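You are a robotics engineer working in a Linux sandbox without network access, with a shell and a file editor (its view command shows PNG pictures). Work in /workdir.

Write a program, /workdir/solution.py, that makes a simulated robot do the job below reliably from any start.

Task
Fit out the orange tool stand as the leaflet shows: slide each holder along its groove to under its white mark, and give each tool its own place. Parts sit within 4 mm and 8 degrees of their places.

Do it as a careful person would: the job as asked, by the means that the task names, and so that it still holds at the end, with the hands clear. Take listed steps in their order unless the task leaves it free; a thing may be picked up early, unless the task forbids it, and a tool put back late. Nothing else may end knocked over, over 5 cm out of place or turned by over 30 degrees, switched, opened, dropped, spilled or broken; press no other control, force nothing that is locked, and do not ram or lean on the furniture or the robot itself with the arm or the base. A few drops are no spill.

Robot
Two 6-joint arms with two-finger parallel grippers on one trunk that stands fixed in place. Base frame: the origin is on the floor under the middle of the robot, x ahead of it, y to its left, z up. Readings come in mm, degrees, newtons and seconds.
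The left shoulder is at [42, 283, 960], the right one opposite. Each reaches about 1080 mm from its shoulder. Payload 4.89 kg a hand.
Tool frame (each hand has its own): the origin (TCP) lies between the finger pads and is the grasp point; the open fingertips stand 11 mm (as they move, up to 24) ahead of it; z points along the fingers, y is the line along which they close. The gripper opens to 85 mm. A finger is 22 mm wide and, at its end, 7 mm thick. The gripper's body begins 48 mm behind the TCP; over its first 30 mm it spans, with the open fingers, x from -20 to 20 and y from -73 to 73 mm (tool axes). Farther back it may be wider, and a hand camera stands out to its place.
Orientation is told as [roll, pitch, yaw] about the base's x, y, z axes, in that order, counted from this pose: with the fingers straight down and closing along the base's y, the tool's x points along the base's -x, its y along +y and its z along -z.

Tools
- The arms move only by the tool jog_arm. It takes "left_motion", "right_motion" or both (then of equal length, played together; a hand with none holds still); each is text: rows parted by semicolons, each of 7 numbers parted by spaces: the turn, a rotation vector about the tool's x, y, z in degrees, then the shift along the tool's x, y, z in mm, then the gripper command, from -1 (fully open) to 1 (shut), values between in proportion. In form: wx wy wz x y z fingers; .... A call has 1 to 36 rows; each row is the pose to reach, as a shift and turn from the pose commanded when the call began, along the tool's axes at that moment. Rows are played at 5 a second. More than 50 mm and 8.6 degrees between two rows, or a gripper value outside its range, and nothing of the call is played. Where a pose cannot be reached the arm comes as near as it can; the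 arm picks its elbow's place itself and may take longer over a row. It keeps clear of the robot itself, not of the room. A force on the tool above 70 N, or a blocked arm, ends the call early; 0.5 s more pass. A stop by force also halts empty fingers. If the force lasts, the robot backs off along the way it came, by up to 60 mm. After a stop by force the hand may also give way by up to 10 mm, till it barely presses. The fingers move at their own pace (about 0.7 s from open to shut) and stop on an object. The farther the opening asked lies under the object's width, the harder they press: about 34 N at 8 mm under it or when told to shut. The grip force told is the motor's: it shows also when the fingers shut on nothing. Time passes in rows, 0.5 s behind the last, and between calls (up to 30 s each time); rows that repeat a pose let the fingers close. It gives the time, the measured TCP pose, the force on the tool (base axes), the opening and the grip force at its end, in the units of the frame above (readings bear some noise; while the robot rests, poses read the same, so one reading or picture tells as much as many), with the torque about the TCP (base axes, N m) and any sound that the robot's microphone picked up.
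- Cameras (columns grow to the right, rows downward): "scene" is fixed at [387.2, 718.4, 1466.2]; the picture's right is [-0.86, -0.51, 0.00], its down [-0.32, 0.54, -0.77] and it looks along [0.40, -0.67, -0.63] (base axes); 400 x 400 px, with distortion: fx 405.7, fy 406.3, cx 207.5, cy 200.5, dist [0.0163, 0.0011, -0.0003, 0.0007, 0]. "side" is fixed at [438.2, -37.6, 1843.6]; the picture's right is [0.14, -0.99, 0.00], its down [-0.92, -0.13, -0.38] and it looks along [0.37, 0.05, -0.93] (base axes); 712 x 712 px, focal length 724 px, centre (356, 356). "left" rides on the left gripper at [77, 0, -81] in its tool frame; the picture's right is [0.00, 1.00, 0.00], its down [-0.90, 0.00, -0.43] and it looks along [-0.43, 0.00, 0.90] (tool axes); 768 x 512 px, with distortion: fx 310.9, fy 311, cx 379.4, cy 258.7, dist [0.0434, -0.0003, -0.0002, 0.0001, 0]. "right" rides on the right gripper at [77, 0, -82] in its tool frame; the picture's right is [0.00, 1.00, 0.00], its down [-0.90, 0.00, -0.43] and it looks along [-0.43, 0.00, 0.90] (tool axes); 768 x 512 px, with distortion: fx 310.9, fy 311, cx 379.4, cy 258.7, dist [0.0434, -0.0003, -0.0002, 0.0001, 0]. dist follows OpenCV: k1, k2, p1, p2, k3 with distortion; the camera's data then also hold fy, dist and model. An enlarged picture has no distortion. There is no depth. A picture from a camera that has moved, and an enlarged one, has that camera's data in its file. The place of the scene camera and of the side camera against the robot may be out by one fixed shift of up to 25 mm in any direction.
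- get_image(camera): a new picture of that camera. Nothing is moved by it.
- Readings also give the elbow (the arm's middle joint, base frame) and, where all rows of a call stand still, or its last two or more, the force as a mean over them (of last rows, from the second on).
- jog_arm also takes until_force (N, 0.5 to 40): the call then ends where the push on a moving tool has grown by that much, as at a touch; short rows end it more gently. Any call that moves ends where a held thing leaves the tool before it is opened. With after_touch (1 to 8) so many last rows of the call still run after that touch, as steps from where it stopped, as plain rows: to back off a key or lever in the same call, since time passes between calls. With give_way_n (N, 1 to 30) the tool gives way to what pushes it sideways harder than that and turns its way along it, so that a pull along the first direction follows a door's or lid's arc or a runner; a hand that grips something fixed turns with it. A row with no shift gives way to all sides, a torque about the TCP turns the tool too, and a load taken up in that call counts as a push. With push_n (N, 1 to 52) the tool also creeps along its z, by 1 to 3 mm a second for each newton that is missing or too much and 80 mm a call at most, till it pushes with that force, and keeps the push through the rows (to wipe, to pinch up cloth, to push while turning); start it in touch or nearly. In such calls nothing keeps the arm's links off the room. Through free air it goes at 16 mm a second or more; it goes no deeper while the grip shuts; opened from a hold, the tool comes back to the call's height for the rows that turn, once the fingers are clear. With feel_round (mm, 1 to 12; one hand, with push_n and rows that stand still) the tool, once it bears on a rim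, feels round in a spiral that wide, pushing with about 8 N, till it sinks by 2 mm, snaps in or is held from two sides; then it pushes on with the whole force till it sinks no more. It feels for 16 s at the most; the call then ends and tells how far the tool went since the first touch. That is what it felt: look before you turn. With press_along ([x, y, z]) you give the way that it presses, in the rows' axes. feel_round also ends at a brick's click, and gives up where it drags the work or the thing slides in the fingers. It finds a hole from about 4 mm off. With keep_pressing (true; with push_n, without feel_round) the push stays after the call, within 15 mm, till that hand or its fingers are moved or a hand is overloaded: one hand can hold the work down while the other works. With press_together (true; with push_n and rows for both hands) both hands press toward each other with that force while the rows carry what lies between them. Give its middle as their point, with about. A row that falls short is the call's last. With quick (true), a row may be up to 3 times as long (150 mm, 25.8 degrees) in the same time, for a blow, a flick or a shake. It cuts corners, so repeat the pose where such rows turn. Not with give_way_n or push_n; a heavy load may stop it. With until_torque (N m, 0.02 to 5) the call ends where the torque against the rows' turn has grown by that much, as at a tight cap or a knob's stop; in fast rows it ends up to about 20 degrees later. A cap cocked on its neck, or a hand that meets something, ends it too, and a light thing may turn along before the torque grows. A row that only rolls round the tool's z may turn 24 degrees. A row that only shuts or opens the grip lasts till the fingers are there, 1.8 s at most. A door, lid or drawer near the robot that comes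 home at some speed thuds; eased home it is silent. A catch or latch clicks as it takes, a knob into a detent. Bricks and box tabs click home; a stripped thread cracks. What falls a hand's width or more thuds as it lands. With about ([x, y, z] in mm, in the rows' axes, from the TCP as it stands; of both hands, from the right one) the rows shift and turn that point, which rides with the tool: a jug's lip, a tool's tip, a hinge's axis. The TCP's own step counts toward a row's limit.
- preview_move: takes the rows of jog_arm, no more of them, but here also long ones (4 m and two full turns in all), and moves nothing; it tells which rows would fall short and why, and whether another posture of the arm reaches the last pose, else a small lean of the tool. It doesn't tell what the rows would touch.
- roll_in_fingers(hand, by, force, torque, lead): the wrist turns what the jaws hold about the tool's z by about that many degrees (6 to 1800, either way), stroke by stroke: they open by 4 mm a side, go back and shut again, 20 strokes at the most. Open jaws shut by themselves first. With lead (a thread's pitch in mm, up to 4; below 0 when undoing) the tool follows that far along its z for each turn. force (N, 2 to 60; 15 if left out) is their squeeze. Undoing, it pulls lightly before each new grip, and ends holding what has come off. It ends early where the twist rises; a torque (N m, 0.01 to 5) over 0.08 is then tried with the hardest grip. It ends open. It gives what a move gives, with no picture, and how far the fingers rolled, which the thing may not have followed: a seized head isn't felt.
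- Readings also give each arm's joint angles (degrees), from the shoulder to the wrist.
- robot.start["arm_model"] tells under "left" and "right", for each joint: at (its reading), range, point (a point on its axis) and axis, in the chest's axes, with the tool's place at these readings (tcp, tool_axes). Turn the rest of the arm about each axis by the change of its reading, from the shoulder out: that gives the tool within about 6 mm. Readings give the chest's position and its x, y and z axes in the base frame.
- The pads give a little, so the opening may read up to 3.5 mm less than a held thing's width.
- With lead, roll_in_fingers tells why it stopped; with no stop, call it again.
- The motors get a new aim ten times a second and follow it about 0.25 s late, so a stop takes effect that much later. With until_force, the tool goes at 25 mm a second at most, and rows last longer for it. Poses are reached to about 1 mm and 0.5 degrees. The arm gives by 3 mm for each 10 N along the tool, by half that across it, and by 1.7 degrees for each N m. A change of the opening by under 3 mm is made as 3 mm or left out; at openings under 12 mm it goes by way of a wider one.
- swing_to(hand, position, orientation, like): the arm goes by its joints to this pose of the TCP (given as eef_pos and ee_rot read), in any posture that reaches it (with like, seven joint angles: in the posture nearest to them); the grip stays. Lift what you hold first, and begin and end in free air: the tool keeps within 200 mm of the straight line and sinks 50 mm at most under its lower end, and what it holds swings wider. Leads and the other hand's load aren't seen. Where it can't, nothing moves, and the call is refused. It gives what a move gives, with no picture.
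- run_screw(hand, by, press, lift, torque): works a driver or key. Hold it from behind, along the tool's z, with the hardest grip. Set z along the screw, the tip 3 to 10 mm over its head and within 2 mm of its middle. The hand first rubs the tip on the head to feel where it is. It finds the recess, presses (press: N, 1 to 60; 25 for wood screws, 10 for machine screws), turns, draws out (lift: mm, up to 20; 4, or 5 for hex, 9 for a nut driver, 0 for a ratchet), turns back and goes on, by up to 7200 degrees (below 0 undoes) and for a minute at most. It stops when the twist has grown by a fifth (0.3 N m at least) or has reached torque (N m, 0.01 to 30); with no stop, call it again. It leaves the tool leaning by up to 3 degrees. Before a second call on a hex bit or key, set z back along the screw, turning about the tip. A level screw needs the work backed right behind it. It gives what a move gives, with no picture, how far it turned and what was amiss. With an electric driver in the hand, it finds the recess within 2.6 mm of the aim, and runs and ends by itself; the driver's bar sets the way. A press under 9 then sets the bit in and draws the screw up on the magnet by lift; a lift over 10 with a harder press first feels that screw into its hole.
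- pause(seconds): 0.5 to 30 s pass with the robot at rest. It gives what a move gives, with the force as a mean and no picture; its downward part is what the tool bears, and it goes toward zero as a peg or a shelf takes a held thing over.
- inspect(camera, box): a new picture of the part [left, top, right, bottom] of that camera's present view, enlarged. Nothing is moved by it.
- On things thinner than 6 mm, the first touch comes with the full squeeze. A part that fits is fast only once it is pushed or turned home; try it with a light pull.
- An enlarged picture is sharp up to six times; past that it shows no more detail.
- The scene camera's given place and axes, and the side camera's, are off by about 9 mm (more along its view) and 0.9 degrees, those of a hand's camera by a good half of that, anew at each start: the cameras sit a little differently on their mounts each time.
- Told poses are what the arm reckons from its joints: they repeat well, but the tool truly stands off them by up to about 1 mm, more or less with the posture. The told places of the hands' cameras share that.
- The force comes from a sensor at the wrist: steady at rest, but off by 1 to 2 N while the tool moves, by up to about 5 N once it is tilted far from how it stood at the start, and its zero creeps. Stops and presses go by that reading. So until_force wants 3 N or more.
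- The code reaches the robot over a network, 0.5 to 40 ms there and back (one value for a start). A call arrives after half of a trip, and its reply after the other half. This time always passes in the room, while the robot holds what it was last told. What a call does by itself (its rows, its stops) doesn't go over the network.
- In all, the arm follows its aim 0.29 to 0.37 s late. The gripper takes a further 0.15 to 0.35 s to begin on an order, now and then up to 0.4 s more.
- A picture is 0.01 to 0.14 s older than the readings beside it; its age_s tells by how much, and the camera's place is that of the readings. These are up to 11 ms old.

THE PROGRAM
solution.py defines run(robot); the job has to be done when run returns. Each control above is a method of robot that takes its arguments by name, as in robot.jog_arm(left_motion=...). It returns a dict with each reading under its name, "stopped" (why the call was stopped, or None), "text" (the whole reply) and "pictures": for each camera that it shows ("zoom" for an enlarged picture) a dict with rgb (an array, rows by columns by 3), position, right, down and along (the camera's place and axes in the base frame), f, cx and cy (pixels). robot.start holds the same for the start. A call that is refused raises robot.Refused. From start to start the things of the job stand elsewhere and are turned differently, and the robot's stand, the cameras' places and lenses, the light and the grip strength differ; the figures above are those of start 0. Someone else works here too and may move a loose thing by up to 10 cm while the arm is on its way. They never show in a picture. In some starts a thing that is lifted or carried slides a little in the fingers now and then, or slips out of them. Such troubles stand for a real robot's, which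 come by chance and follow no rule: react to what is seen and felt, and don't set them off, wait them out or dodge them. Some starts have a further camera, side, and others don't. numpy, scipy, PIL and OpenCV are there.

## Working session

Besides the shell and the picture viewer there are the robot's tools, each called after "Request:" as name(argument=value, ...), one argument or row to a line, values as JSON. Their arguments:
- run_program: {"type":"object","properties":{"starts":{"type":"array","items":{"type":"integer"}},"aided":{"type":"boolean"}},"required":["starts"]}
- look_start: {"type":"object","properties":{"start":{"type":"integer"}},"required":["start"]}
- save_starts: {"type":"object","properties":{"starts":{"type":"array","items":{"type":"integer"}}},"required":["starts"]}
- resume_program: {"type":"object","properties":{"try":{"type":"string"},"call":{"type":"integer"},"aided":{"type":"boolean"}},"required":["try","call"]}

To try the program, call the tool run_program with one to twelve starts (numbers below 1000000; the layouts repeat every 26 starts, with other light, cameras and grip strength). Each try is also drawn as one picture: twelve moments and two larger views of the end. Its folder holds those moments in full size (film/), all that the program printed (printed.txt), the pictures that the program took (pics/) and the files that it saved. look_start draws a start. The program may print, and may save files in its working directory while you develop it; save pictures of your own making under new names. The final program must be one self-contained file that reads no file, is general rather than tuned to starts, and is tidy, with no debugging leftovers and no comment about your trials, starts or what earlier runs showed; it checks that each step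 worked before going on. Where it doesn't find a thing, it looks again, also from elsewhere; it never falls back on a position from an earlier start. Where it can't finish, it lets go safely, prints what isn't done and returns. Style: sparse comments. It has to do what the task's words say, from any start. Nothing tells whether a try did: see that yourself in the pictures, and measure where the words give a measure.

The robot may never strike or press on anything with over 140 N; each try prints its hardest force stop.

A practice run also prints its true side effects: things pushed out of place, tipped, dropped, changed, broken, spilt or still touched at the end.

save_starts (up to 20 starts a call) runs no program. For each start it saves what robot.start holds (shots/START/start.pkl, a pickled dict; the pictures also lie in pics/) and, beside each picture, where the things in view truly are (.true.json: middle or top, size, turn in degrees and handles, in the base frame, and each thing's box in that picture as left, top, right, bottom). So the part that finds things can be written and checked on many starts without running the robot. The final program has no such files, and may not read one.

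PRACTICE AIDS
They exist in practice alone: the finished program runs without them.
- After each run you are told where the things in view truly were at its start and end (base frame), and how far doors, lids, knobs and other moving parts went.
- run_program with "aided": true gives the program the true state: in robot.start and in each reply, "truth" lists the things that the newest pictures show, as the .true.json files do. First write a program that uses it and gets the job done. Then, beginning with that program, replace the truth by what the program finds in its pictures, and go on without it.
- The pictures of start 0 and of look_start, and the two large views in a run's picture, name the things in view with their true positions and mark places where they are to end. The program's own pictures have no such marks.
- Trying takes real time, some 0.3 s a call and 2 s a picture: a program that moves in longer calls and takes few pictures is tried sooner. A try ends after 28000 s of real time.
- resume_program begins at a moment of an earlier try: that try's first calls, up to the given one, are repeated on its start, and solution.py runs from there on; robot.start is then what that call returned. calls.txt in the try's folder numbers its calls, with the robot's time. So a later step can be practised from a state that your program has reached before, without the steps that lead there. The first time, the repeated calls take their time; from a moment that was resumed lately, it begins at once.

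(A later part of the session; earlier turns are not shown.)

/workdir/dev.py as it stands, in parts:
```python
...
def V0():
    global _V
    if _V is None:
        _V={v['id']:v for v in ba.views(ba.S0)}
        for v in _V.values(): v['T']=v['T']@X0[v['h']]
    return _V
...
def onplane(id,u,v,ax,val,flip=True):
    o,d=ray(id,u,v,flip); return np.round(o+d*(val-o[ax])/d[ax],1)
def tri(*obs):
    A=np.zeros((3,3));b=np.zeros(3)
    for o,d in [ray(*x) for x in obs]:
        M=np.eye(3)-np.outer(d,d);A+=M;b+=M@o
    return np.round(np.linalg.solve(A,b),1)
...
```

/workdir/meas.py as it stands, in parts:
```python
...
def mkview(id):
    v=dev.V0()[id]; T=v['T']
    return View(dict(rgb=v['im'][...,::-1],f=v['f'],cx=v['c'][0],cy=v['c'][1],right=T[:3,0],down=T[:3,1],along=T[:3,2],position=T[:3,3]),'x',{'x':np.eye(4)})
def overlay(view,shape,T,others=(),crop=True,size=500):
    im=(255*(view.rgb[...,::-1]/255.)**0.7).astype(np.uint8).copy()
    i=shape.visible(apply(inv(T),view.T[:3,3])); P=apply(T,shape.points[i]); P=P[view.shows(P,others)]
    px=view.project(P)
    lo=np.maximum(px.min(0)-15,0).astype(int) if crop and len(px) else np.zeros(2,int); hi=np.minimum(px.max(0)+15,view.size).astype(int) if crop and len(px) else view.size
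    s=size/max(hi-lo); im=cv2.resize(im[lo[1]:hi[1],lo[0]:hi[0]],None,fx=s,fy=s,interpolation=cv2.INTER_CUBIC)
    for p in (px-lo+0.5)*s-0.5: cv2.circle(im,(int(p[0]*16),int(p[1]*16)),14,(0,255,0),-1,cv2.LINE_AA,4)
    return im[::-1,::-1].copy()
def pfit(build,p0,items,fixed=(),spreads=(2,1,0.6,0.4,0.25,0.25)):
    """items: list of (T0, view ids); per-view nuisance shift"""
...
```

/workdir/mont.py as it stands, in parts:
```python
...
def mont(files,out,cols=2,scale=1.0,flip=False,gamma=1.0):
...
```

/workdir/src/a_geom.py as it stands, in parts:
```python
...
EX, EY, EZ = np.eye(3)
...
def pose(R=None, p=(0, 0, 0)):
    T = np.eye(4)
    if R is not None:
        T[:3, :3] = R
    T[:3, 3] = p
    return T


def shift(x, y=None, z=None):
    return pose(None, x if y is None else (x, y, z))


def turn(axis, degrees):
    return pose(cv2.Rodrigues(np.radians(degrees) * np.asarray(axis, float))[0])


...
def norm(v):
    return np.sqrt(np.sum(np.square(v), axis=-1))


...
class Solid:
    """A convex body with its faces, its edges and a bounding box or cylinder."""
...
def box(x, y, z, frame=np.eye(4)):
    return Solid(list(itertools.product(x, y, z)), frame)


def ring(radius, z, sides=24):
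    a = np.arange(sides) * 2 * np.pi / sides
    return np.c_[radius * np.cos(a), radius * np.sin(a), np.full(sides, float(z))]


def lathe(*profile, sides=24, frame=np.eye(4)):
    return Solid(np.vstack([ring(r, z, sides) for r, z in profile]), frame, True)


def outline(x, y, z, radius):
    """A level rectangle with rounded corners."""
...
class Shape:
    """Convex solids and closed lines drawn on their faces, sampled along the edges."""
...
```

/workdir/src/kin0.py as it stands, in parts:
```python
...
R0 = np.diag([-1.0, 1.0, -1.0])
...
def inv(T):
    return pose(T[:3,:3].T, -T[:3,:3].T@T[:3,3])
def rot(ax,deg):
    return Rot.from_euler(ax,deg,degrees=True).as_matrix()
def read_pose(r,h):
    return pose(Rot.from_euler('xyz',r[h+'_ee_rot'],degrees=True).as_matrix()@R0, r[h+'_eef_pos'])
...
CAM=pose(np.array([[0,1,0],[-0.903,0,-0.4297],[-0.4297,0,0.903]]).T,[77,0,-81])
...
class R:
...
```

View /tmp/m1.png

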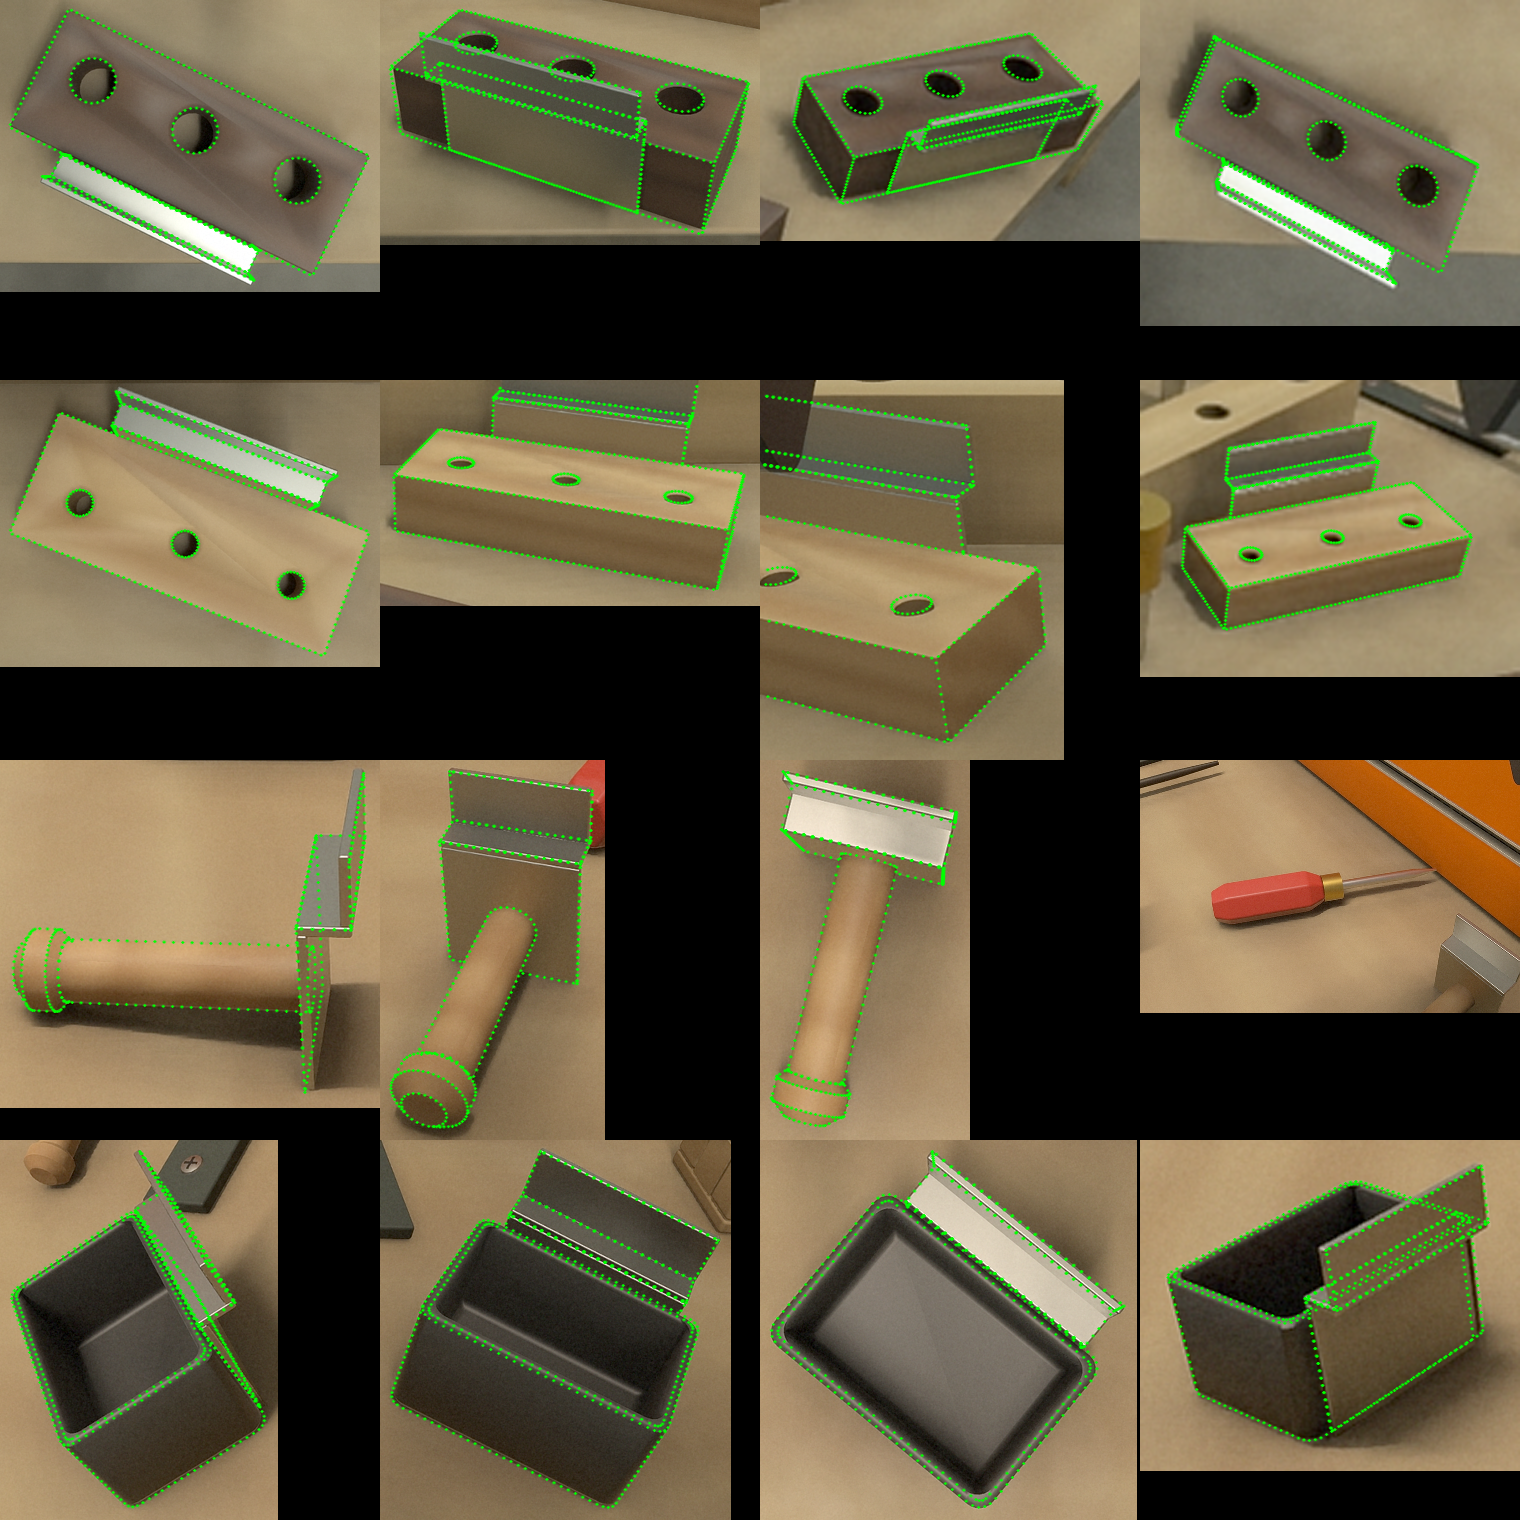

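```bash
cd /workdir; cat > t1.py <<'EOF'
from meas import *
def tongue(p):
    w=(-p['tw']/2,p['tw']/2); t=p['t']
    return [box((-t,0),w,(p['z0'],p['zn'])),box((-t,p['gap']+t),w,(p['zn'],p['zn']+t)),box((p['gap'],p['gap']+t),w,(p['zn']+t,p['zt']))]
TG=dict(t=1.6,zn=35.2,zt=51.7,gap=6.5,z0=0)
SP=(0.5,0.35,0.25,0.2,0.2)
def rack(p):
    return Shape(tongue(p)+[box((-p['t']-p['d'],-p['t']),(-p['L']/2,p['L']/2),(0,p['h']))],[(ring(p['r'],p['h'])+[p['hx'],k*p['hp'],0],EZ) for k in (-1,0,1)],spacing=2)
def at(x,y,z,yaw): return shift(x,y,z)@turn(EZ,yaw)
ims=[]
p,T,i=pfit(rack,dict(TG,tw=70,d=44,L=112,h=28,r=7.5,hx=-27.6,hp=38),[(at(619,407.4,738.8,154),['005_45','005_50','006_63'])],spreads=SP); ims+=i
p,T,i=pfit(rack,dict(TG,tw=70,d=44,L=112,h=21,r=4.5,hx=-27.6,hp=38),[(at(777,343,738.8,-21.6),['005_47','005_50','006_63'])],spreads=SP); ims+=i
AX=turn(EY,-90)
def peg(p):
    F=shift(-p['t'],0,p['zd'])@AX
    return Shape(tongue(p)+[lathe((p['r'],0),(p['r'],p['l1']),frame=F),lathe((p['r'],p['l1']),(p['R'],p['l2']),(p['R'],p['l3']),(p['r2'],p['l4']),frame=F)],spacing=2)
p,T,i=pfit(peg,dict(TG,tw=34,zd=14,r=6.5,R=8.5,l1=50,l2=52,l3=57,l4=60,r2=5),[(at(691,5,738.8,-14.6)@turn(EY,-5.4),['005_35','005_38','005_40'])],spreads=SP,fixed=['z0']); ims+=i
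def pocket(p):
    x=(-p['t']-p['d'],-p['t']); y=(-p['W']/2,p['W']/2); w=p['wall']
    return Shape(tongue(p)+[Solid(np.vstack([outline(x,y,0,p['r']),outline(x,y,p['h'],p['r'])]))],[(outline((x[0]+w,x[1]-w),(y[0]+w,y[1]-w),p['h'],p['r2']),EZ)],spacing=2)
p,T,i=pfit(pocket,dict(TG,tw=50,d=42,W=62,h=31.5,r=3.5,r2=1.5,wall=2.5),[(at(715.5,-237.6,739,-39.5),['005_28','005_30','005_33','006_24'])],fixed=['r2'],spreads=SP); ims+=i[:3]
mont(ims,'/tmp/m1.png',4)
EOF
python3 t1.py
```

```text
{'t': 1.58, 'zn': 35.11, 'zt': 50.61, 'gap': 6.09, 'z0': -0.53, 'tw': 69.43, 'd': 43.98, 'L': 111.55, 'h': 26.77, 'r': 7.62, 'hx': -27.44, 'hp': 37.8}
   [619.7 407.  739. ] [1.000e-01 2.000e-01 1.541e+02]
{'t': 1.16, 'zn': 36.2, 'zt': 52.69, 'gap': 6.45, 'z0': -0.0, 'tw': 69.6, 'd': 43.96, 'L': 111.89, 'h': 21.6, 'r': 4.45, 'hx': -27.26, 'hp': 37.83}
   [776.4 343.2 738.1] [ -0.    0.2 -21.6]
{'t': 1.82, 'zn': 35.49, 'zt': 51.42, 'gap': 5.85, 'z0': 0.0, 'tw': 33.9, 'zd': 14.07, 'r': 6.52, 'R': 8.51, 'l1': 50.16, 'l2': 52.16, 'l3': 57.23, 'l4': 60.23, 'r2': 4.98}
   [691.3   5.2 738.8] [ -0.   -5.3 -14.6]
{'t': 1.63, 'zn': 35.12, 'zt': 50.55, 'gap': 6.17, 'z0': -0.63, 'tw': 49.63, 'd': 42.14, 'W': 61.86, 'h': 30.76, 'r': 4.01, 'r2': 1.5, 'wall': 1.83}
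   [ 715.2 -237.5  739.3] [ -0.3   0.1 -39.6]
```

```bash
cd /workdir; cat > t1.py <<'EOF'
from meas import *
SP=(1.5,1,0.5,0.35,0.25,0.2)
def at(x,y,z,yaw=0): return shift(x,y,z)@turn(EZ,yaw)
ims=[]
def shank(p): return lathe((p['r0'],0),(p['r1'],p['z1']),(p['r2'],p['zs']))
SH=dict(r0=5,r1=6.2,z1=2,r2=7,zs=40)
def cone(p): return Shape([shank(p),lathe((p['R'],p['zs']),(p['R'],p['z2']),(0.5,80))],spacing=1.5)
p,T,i=pfit(cone,dict(SH,R=12,z2=60),[(at(685,251,738.3),['005_52','006_58','006_55'])],spreads=SP); ims+=i[:1]
def gold(p): return Shape([shank(p),lathe((p['R'],p['zs']),(p['R'],p['z2'])),lathe((p['R'],p['z2']),(p['R2'],p['z3']),(p['R2'],p['z4'])),lathe((2,p['z4']),(0.7,75))],spacing=1.5)
p,T,i=pfit(gold,dict(SH,R=10.5,z2=58,R2=12.5,z3=60,z4=70),[(at(770,451,738.3),['005_54','006_63','006_60'])],spreads=SP); ims+=i[:1]
def cup(p): return Shape([shank(p),lathe((p['R'],p['zs']),(p['R'],p['z2']),(p['R2'],p['z3'])),lathe((p['R2'],p['z3']),(p['R2'],p['z4'])),lathe((2,p['z4']),(0.7,79))],spacing=1.5)
p,T,i=pfit(cup,dict(SH,R=11,z2=62,R2=8,z3=66,z4=73),[(at(904,299,738.3),['005_57','006_47','006_66'])],spreads=SP); ims+=i[:1]
def tool(p):
    # z from ferrule's lower face up
    return Shape([lathe((p['a1'],p['zf']),(p['R'],p['z1']),(p['R'],p['z2']),(p['a2'],p['z3']),sides=6),lathe((p['rf'],0),(p['rf'],p['zf'])),lathe((p['rs'],0),(p['rs2'],-p['lc']),(p['rt'],-p['l']))],spacing=2)
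def lying(c,yaw,L,l):
    d=np.array([np.cos(np.radians(yaw+90)),np.sin(np.radians(yaw+90)),0])
    o=np.array([c[0],c[1],738.3+11])+d*(L/2-l); z=-d; x=np.cross(EZ,z)
    return pose(np.c_[x,np.cross(z,x),z],o)
TL=dict(a1=8.5,zf=10,R=12.7,z1=18,z2=70,a2=9,z3=78,rf=7.5,rs=2.5,rs2=2.5,rt=0.4)
p,T,i=pfit(tool,dict(TL,l=56,lc=42),[(lying((812,-36),-111,134,56),['006_32','006_34','005_23'])],spreads=SP); ims+=i[:2]
p,T,i=pfit(tool,dict(TL,l=71,lc=55),[(lying((733,207),-90,149,71),['006_55','006_58','005_52'])],spreads=SP); ims+=i[:2]
p,T,i=pfit(tool,dict(TL,l=81,lc=55,rs=3,rs2=3,rt=1.5),[(lying((739,140),-95,159,81),['006_55','006_58','005_35'])],spreads=SP); ims+=i[:1]
def cork(p): return Shape([box((-p['a']/2,p['a']/2),(-p['b']/2,p['b']/2),(0,p['h']))])
p,T,i=pfit(cork,dict(a=50,b=66,h=28),[(at(842,-244,738.3,3),['006_29','006_24','006_10'])],spreads=SP); ims+=i[:1]
def tape(p): return Shape([lathe((p['R'],0),(p['R'],p['h']),sides=48)],[(ring(p['r'],p['h'],48),EZ)])
p,T,i=pfit(tape,dict(R=38,h=24,r=26),[(at(656,-357,738.3),['006_22','006_24','005_27'])],spreads=SP); ims+=i[:1]
def disc(p): return Shape([lathe((p['R'],-p['h']),(p['R'],p['h']),sides=48)],[(ring(p['r'],p['h'],24),EZ),(ring(p['r'],-p['h'],24),-EZ)])
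p,T,i=pfit(disc,dict(R=50,h=6,r=11),[(at(783,-365,793.3)@turn(EY,90),['006_22','006_24','006_20','006_17'])],spreads=SP); ims+=i[1:3]
mont(ims,'/tmp/m1.png',4)
EOF
python3 t1.py
```

```text
{'r0': 6.0, 'r1': 6.0, 'z1': 0.02, 'r2': 7.0, 'zs': 39.81, 'R': 11.98, 'z2': 59.83}
   [684.4 251.1 738.4] [-0.1  0.  34.9]
{'r0': 4.92, 'r1': 6.06, 'z1': 1.55, 'r2': 6.99, 'zs': 40.51, 'R': 10.36, 'z2': 58.43, 'R2': 12.33, 'z3': 60.36, 'z4': 70.36}
   [768.6 451.9 738.3] [-0.2 -0.4 21.9]
{'r0': 5.0, 'r1': 5.97, 'z1': 0.85, 'r2': 7.04, 'zs': 39.9, 'R': 10.88, 'z2': 63.74, 'R2': 7.94, 'z3': 66.99, 'z4': 73.88}
   [903.5 298.7 738.5] [-0.2  0.  49.9]
{'a1': 8.01, 'zf': 11.17, 'R': 12.17, 'z1': 20.32, 'z2': 66.62, 'a2': 8.34, 'z3': 74.15, 'rf': 7.72, 'rs': 2.13, 'rs2': 2.42, 'rt': -1.38, 'l': 56.03, 'lc': 42.71}
   [817.8 -39.3 748.8] [  89.5   -0.4 -111.3]
{'a1': 7.96, 'zf': 11.34, 'R': 12.1, 'z1': 20.3, 'z2': 65.55, 'a2': 8.87, 'z3': 73.67, 'rf': 7.7, 'rs': 0.11, 'rs2': 2.32, 'rt': 0.29, 'l': 70.99, 'lc': 53.03}
   [731.9 206.6 748.9] [ 89.7  -0.5 -90.3]
{'a1': 7.82, 'zf': 11.25, 'R': 12.14, 'z1': 20.0, 'z2': 66.37, 'a2': 8.45, 'z3': 73.91, 'rf': 7.76, 'rs': 3.1, 'rs2': 2.91, 'rt': 1.61, 'l': 84.15, 'lc': 54.22}
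   [732.7 140.4 749.1] [ 90.2  -2.1 -94.8]
{'a': 49.03, 'b': 65.51, 'h': 25.59}
   [ 841.9 -245.3  739.1] [ 0.5 -1.3  2.5]
{'R': 37.92, 'h': 22.39, 'r': 25.01}
   [ 655.8 -357.9  739.3] [ 0.1 -0.1 22.5]
{'R': 49.43, 'h': 6.02, 'r': 12.94}
   [ 782.6 -366.   793.2] [86.5 87.2 86.5]
```

View /tmp/m1.png

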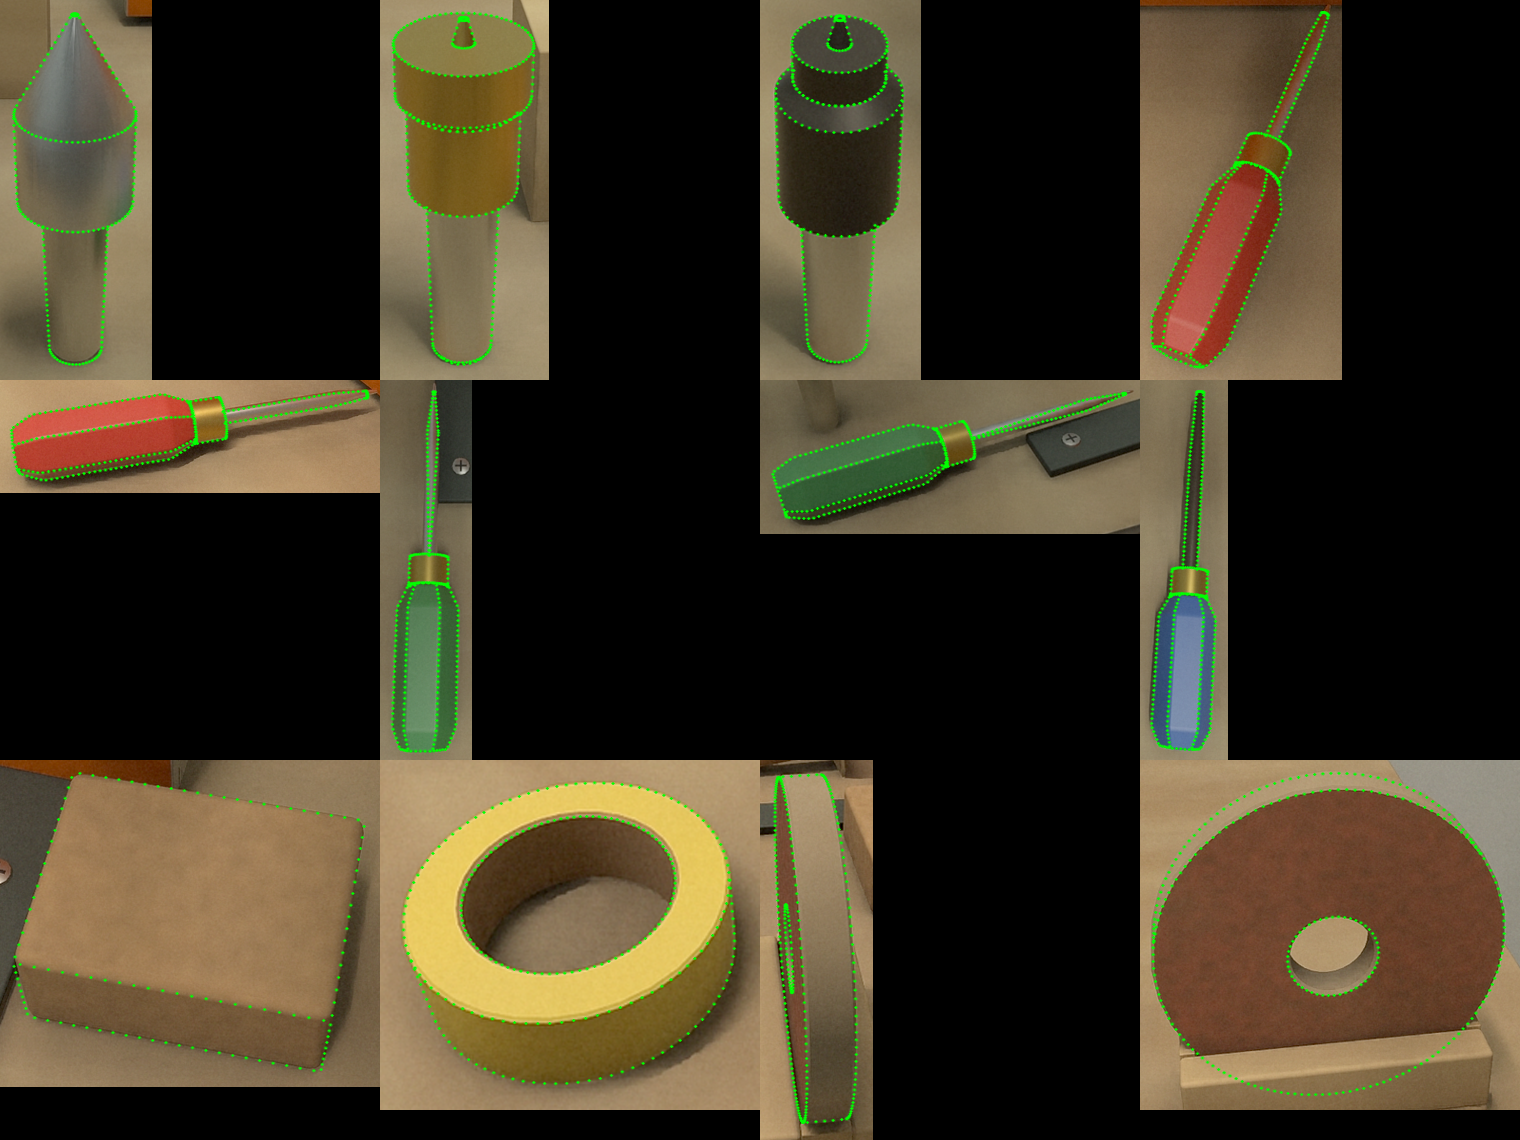

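```bash
cd /workdir; cat > t1.py <<'EOF'
from meas import *
def at(x,y,z,yaw=0): return shift(x,y,z)@turn(EZ,yaw)
S=at(878,-0.7,738.3)
solids=[box((0,18),(-230,230),(4,240))]
for s in -1,1:
    solids+=[box((-130,50),(s*195-12,s*195+12),(0,5)),box((18,34),(s*195-12,s*195+12),(5,230))]
solids+=[box((-68,-28),(262,418),(0,44)), box((0,40),(485,525),(0,105)), box((-112,-76),(-413,-317),(0,22)),
 box((220,380),(-250,250),(90,105)), box((-278,400),(-430,1000),(-30,0))]
sh=Shape(solids,spacing=5)
ims=[overlay(mkview(i),sh,S,crop=False,size=768) for i in ['006_9','006_68','006_60','006_66']]
mont(ims,'/tmp/m1.png',2)
EOF
python3 t1.py
```

```text
(no output)
```

View /tmp/m1.png

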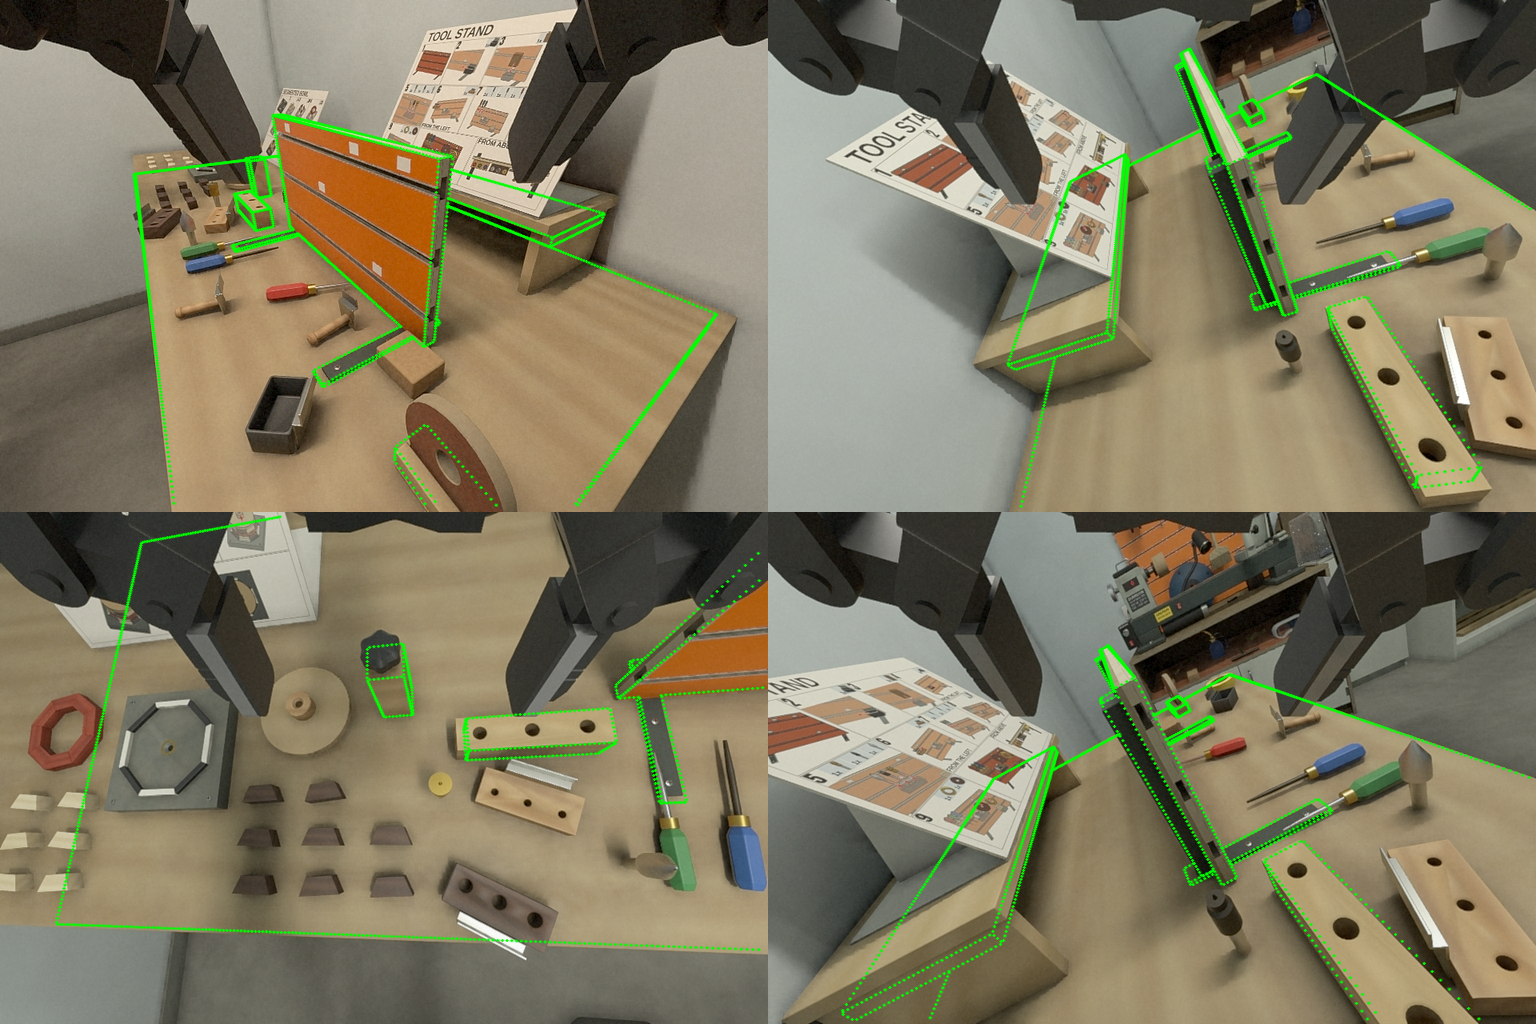

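```bash
cd /workdir; cat > t1.py <<'EOF'
from dev import *
O=np.array([878,-0.7,738.3])
def P(n,p): print(n,np.round(p-O))
P('table corner',onplane('006_9',737,318,2,738.3))
P('shelf fl',tri(('006_68',346,320),('006_66',229,413)))
P('shelf bl',onplane('006_68',209,360,2,842))
P('shelf fr',onplane('006_9',556,222,2,842))
P('leaf tl',tri(('006_68',59,160),('006_9',428,35)))
P('leaf bl',tri(('006_68',341,277),('006_66',237,351)))
P('leg',onplane('006_68',384,360,2,738.3))
for p in (448,206),(612,196),(452,243),(617,231): P('block',onplane('006_60',*p,2,782))
for p in (393,322),(393,373),(325,280),(323,322),(323,373),(262,280),(255,373): P('seg',onplane('006_60',*p,2,750))
for p in (350,200),(305,160),(305,243): P('round',onplane('006_60',*p,2,750))
for p in (228,298),(237,178),(107,298): P('jig',onplane('006_60',*p,2,750))
for p in (318,110),(60,135): P('leaf2',onplane('006_60',*p,2,740))
for p in (10,414),(760,441): P('edge',onplane('006_60',*p,2,738.3))
P('knob',onplane('006_60',380,140,0,898))
from meas import *
SP=(2,1.5,1,0.5,0.35)
S=shift(*O)
def blk(p): return Shape([box((-p['a'],p['a']),(-p['b'],p['b']),(0,p['h']))],[(ring(p['r'],p['h'])+[0,k*p['hp'],0],EZ) for k in (-1,0,1)])
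pfit(blk,dict(a=20,b=85,h=44,r=8.5,hp=56),[(S@shift(-48,348,0),['006_68','006_66','006_63','005_54','006_47'])],spreads=SP)
def ds(p): return Shape([box((-p['a'],p['a']),(-p['b'],p['b']),(0,p['h']))])
pfit(ds,dict(a=20,b=48,h=22),[(S@shift(-95,-365,0),['006_22','006_24','006_20','006_17'])],spreads=SP)
EOF
python3 t1.py
cat > t2.py <<'EOF'
from dev import *
from mont import mont
ims=[]
for i in ['006_37','006_38']: ims.append(V0()[i]['im'][::-1,::-1].copy())
mont(ims,'/tmp/m1.png',2)
EOF
python3 t2.py
```

```text
table corner [ 411. -451.    0.]
shelf fl [210. 243. 109.]
shelf bl [451. 223. 104.]
shelf fr [ 280. -222.  104.]
leaf tl [354. 188. 390.]
leaf bl [213. 176. 123.]
leg [210. 238.   0.]
block [-26. 439.  44.]
block [-28. 259.  44.]
block [-73. 437.  44.]
block [-69. 261.  44.]
seg [-161.  512.   12.]
seg [-220.  513.   12.]
seg [-105.  602.   12.]
seg [-160.  603.   12.]
seg [-221.  600.   12.]
seg [-102.  692.   12.]
seg [-222.  691.   12.]
round [  6. 570.  12.]
round [ 75. 640.  12.]
round [-53. 633.  12.]
jig [-125.  741.   12.]
jig [ 56. 748.  12.]
jig [-120.  938.   12.]
leaf2 [167. 628.   2.]
leaf2 [ 183. 1125.    2.]
edge [-283. 1080.    0.]
edge [-281.  147.    0.]
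knob [ 20. 507. 123.]
{'a': 20.01, 'b': 85.0, 'h': 45.43, 'r': 7.69, 'hp': 57.76}
   [832.3 345.1 738.1] [-0.  -0.1 -0.1]
{'a': 18.89, 'b': 47.42, 'h': 24.88}
   [ 782.1 -368.6  739.2] [-0.1 -1.6 -0.1]
```

```bash
cd /workdir; cat > t2.py <<'EOF'
import cv2,numpy as np
im=cv2.imread('runs/002_start0/pics/010_zoom.png')
# panel corners
src=np.float32([[90,219],[695,290],[614,605],[36,535]])
H=cv2.getPerspectiveTransform(src,np.float32([[0,0],[1600,0],[1600,940],[0,940]]))
w=cv2.warpPerspective(im,H,(1600,940),flags=cv2.INTER_CUBIC)
w=(255*(w/255.)**0.6).astype(np.uint8)
cv2.imwrite('/tmp/m1.png',w[250:850])
EOF
python3 t2.py
```

```text
(no output)
```

View /tmp/m1.png

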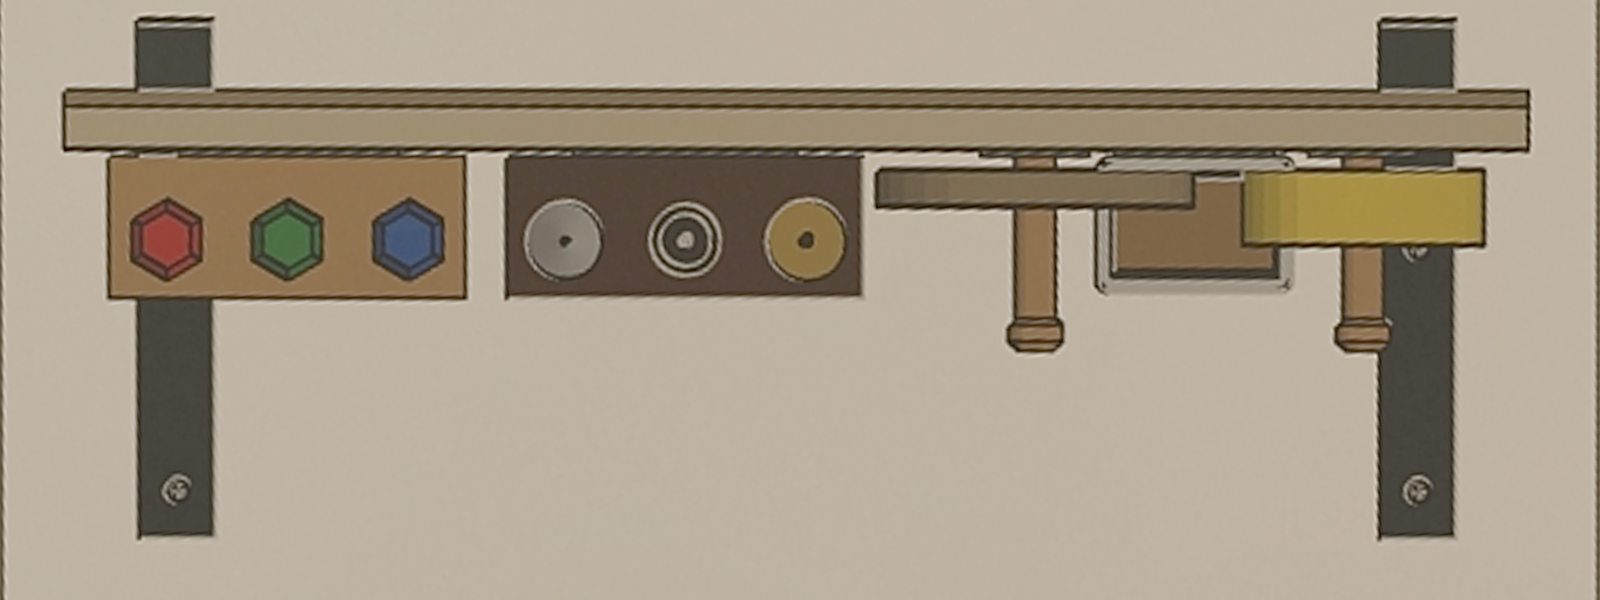

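```bash
cd /workdir; cat > /tmp/ex.py <<'EOF'
def run(robot):
    np.set_printoptions(precision=2,suppress=True,linewidth=200)
    r=R(robot); h='right'
    cmd=[r.T(h)]
    def play(Ts,g=-1,**kw):
        I=inv(cmd[0]); out=[]
        for T in Ts:
            D=I@T
            out.append(' '.join('%.4f'%x for x in [*Rot.from_matrix(D[:3,:3]).as_rotvec(degrees=True),*D[:3,3],g]))
        r.r=robot.jog_arm(**{h+'_motion':';'.join(out)},**kw); cmd[0]=Ts[-1]
    def line(T,step=45,g=-1,**kw):
        A=cmd[0]; rv=Rot.from_matrix(A[:3,:3].T@T[:3,:3]).as_rotvec()
        n=int(max(np.linalg.norm(T[:3,3]-A[:3,3])/step,np.degrees(np.linalg.norm(rv))/7.5))+1
        play([pose(A[:3,:3]@Rot.from_rotvec(rv*k/n).as_matrix(),A[:3,3]+(T[:3,3]-A[:3,3])*k/n) for k in range(1,n+1)],g,**kw)
    def rep(tag,cam=False):
        T=r.T(h); s=''
        if cam:
            p=robot.get_image(camera=h); T2=read_pose(p,h) if h+'_eef_pos' in p else T; p=p['pictures'][h]
            C=inv(T2)@pose(np.c_[p['right'],p['down'],p['along']],p['position']); s=(C[:3,3],Rot.from_matrix(CAM[:3,:3].T@C[:3,:3]).as_rotvec(degrees=True),T2[:3,3]-T[:3,3])
        print(tag,r.r['t'],T[:3,3]-cmd[0][:3,3],Rot.from_matrix(T[:3,:3]@cmd[0][:3,:3].T).as_rotvec(degrees=True),r.r[h+'_contact_force'],r.r[h+'_opening'],r.r['stopped'],s)
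    for p,yaw,pitch in ([650,-100,950],0,0),([700,-400,1000],40,-30),([800,-300,1020],-30,-45),([720,-80,900],0,-30):
        line(pose(rot('z',yaw)@rot('y',pitch)@R0,p)); rep('mv',True)
        r.r=robot.pause(seconds=1); rep(' pause')
    for d in [0.3,0,0],[0.3,0,0],[0,0.3,0],[0,0,0.3],[0,0,-0.3],[-1,0,0]:
        line(pose(None,d)@cmd[0]); rep('small')
    for g in -0.5,0,0.5,0.8,1:
        play([cmd[0]],g); rep('grip%.1f'%g)
    line(pose(R0,[720,-80,775]),g=1); rep('above')
    line(pose(R0,[720,-80,759]),step=0.5,g=1,until_force=4); rep('touch'); print(r.T(h)[:3,3]); print(r.r['text'][:200])
    cmd[0]=r.T(h); r.r=robot.pause(seconds=1); rep(' pause')
    line(pose(None,[0,0,5])@cmd[0],g=1); rep('up')
    line(pose(None,[0,0,-25])@cmd[0],step=2,g=1,until_force=4); rep('touch2'); print(r.T(h)[:3,3])
    cmd[0]=r.T(h)
    line(pose(None,[0,0,5])@cmd[0],g=1); rep('up')
    line(pose(None,[0,0,-8])@cmd[0],step=1,g=1); rep('press'); print(r.T(h)[:3,3])
    line(pose(None,[0,0,100])@cmd[0],g=1); rep('up')
    line(pose(None,[-100,-100,100])@cmd[0],g=1,step=110,quick=True); rep('quick')
    print(robot.preview_move(right_motion='0 0 0 0 0 100 1')['text'])
EOF
cat src/kin0.py /tmp/ex.py > solution.py
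```

```text
(no output)
```

Request:
run_program(
  starts=[0],
)

```text
start 0: the program ran to its end; ended at 45 s after 33 calls; force stops 0; side effects: none; picture: runs/007_start0/film.png
truly, at the start (base frame, mm): beech tool rack middle [761.0, 350.0, 766.0], turned -112.0 degrees; walnut centre rack middle [638.0, 399.0, 766.0], turned 64.0 degrees; slatwall peg middle [663.0, 14.0, 763.0], turned -104.0 degrees; slatwall peg middle [796.0, -136.0, 763.0], turned -85.0 degrees; black slatwall pocket middle [702.0, -225.0, 766.0], turned -130.0 degrees; red bradawl middle [812.0, -36.0, 751.0], turned -111.0 degrees; green scriber middle [733.0, 207.0, 751.0], turned -90.0 degrees; blue file middle [739.0, 140.0, 751.0], turned -95.0 degrees; silver cone centre middle [685.0, 251.0, 780.0], turned 176.0 degrees; black cup centre middle [904.0, 299.0, 779.0], turned 125.0 degrees; gold ring centre middle [770.0, 451.0, 777.0], turned 123.0 degrees; small sanding disc middle [783.0, -365.0, 795.0], turned -90.0 degrees; yellow tape roll middle [656.0, -357.0, 752.0], turned 137.0 degrees; small cork block middle [842.0, -244.0, 754.0], turned 3.0 degrees
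truly, at the end (base frame, mm): beech tool rack middle [761.0, 350.0, 766.0], turned -112.0 degrees; walnut centre rack middle [638.0, 399.0, 766.0], turned 64.0 degrees; slatwall peg middle [663.0, 14.0, 763.0], turned -104.0 degrees; slatwall peg middle [796.0, -136.0, 763.0], turned -85.0 degrees; black slatwall pocket middle [702.0, -225.0, 766.0], turned -130.0 degrees; red bradawl middle [812.0, -36.0, 751.0], turned -111.0 degrees; green scriber middle [733.0, 207.0, 751.0], turned -90.0 degrees; blue file middle [739.0, 140.0, 751.0], turned -95.0 degrees; silver cone centre middle [685.0, 251.0, 780.0], turned 176.0 degrees; black cup centre middle [904.0, 299.0, 779.0], turned 125.0 degrees; gold ring centre middle [770.0, 451.0, 777.0], turned 123.0 degrees; small sanding disc middle [783.0, -365.0, 795.0], turned -90.0 degrees; yellow tape roll middle [656.0, -357.0, 752.0], turned 137.0 degrees; small cork block middle [842.0, -244.0, 754.0], turned 3.0 degrees
1  0.12 -0.07] [0.9, -1.3, -3.0] 85.1 None (array([ 77.1 ,  -0.74, -80.5 ]), array([-0.03, -0.01, -0.07]), array([0., 0., 0.]))
 pause 11.6 [-0.5 -0.5 -0.1] [-0.06  0.04 -0.07] [0.7, -1.4, -2.7] 85.1 None 
mv 13.5 [-0.4 -0.4 -0.2] [-0.26 -0.1  -0.05] [0.8, -0.9, -2.4] 85.1 None (array([ 77.54,  -0.84, -80.78]), array([ 0.07, -0.05, -0.04]), array([0., 0., 0.]))
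 pause 15.1 [-0.4 -0.4 -0.2] [-0.17 -0.1  -0.  ] [0.8, -1.1, -2.2] 85.1 None 
small 15.9 [-0.1  0.1 -0.3] [-0.17 -0.1  -0.1 ] [0.4, -1.1, -2.6] 85.1 None 
small 16.9 [-0.4  0.  -0.2] [-0.17 -0.1  -0.1 ] [0.6, -1.0, -2.3] 85.1 None 
small 17.8 [-0.4 -0.3 -0.2] [-0.17 -0.1  -0.1 ] [0.6, -1.0, -2.4] 85.1 None 
small 18.7 [-0.4 -0.3 -0.5] [-0.17 -0.1  -0.1 ] [0.8, -0.9, -2.3] 85.1 None 
small 19.6 [-0.4 -0.3 -0.2] [-0.17 -0.1  -0.1 ] [0.5, -0.9, -2.3] 85.1 None 
small 20.5 [ 0.6 -0.3 -0.2] [-0.17 -0.1  -0.1 ] [0.4, -1.0, -2.4] 85.1 None 
grip-0.5 21.8 [-0.5 -0.2 -0.2] [-0.17 -0.1  -0.1 ] [0.3, -0.5, -2.2] 64.4 None 
grip0.0 23.1 [-0.5 -0.2 -0.2] [-0.17 -0.1  -0.1 ] [0.2, -0.4, -2.0] 42.2 None 
grip0.5 24.6 [-0.5 -0.2 -0.2] [-0.17 -0.1  -0.1 ] [0.2, -0.4, -2.0] 21.1 None 
grip0.8 25.9 [-0.5 -0.2 -0.2] [-0.17 -0.1  -0.1 ] [0.3, -0.3, -2.3] 8.2 None 
grip1.0 27.2 [-0.5 -0.2 -0.2] [-0.17 -0.1  -0.1 ] [0.5, -0.5, -2.2] 0.0 None 
above 28.7 [-0.8  0.   0.6] [-0.1  0.2 -0.1] [-0.8, 0.2, -0.2] 0.0 None 
touch 35.0 [-0.6  0.   4.6] [ 0.   0.2 -0.1] [0.2, 0.2, 0.5] 0.0 stopped in row 29 (right hand): the force on the tool changed by as much as was asked; the commanded pose now lies on the row's line, as far along as the tool got 
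[719.4 -80.  763.6]
t: 35.0
left_eef_pos: [513.4, 225.9, 1194.0]
left_ee_rot: [0.0, 0.0, 0.0]
left_contact_force: [0.0, 0.7, -0.8]
left_ft_torque: [-0.11, 0.01, 0.0]
left_opening: 85.1
left_gripper_force: 0.1
left_joint 
 pause 36.5 [0. 0. 0.] [0. 0. 0.] [-0.1, 0.0, 0.0] 0.0 None 
up 37.4 [0.1 0.1 0.1] [0. 0. 0.] [0.2, 0.6, -0.6] 0.0 None 
touch2 39.0 [ 0.3  0.3 20.2] [0. 0. 0.] [0.0, 0.2, 0.9] 0.0 stopped in row 5 (right hand): the force on the tool changed by as much as was asked; the commanded pose now lies on the row's line, as far along as the tool got 
[719.7 -79.7 763.8]
up 39.9 [-0.2 -0.2 -0.1] [0. 0. 0.] [-0.3, 0.6, 0.1] 0.0 None 
press 42.4 [ 0.  -0.1  2.8] [-0.  -0.1 -0. ] [-1.9, -0.5, 6.4] 0.0 None 
[719.7 -79.8 763.6]
up 43.7 [-1.  -0.8 -0.6] [0. 0. 0.] [-0.3, 0.3, -1.1] 0.0 None 
quick 44.8 [-0.4 -0.5 -0.9] [ 0.2 -0.3 -0. ] [-0.3, 0.7, -0.4] 0.0 None 
every row is in reach
```

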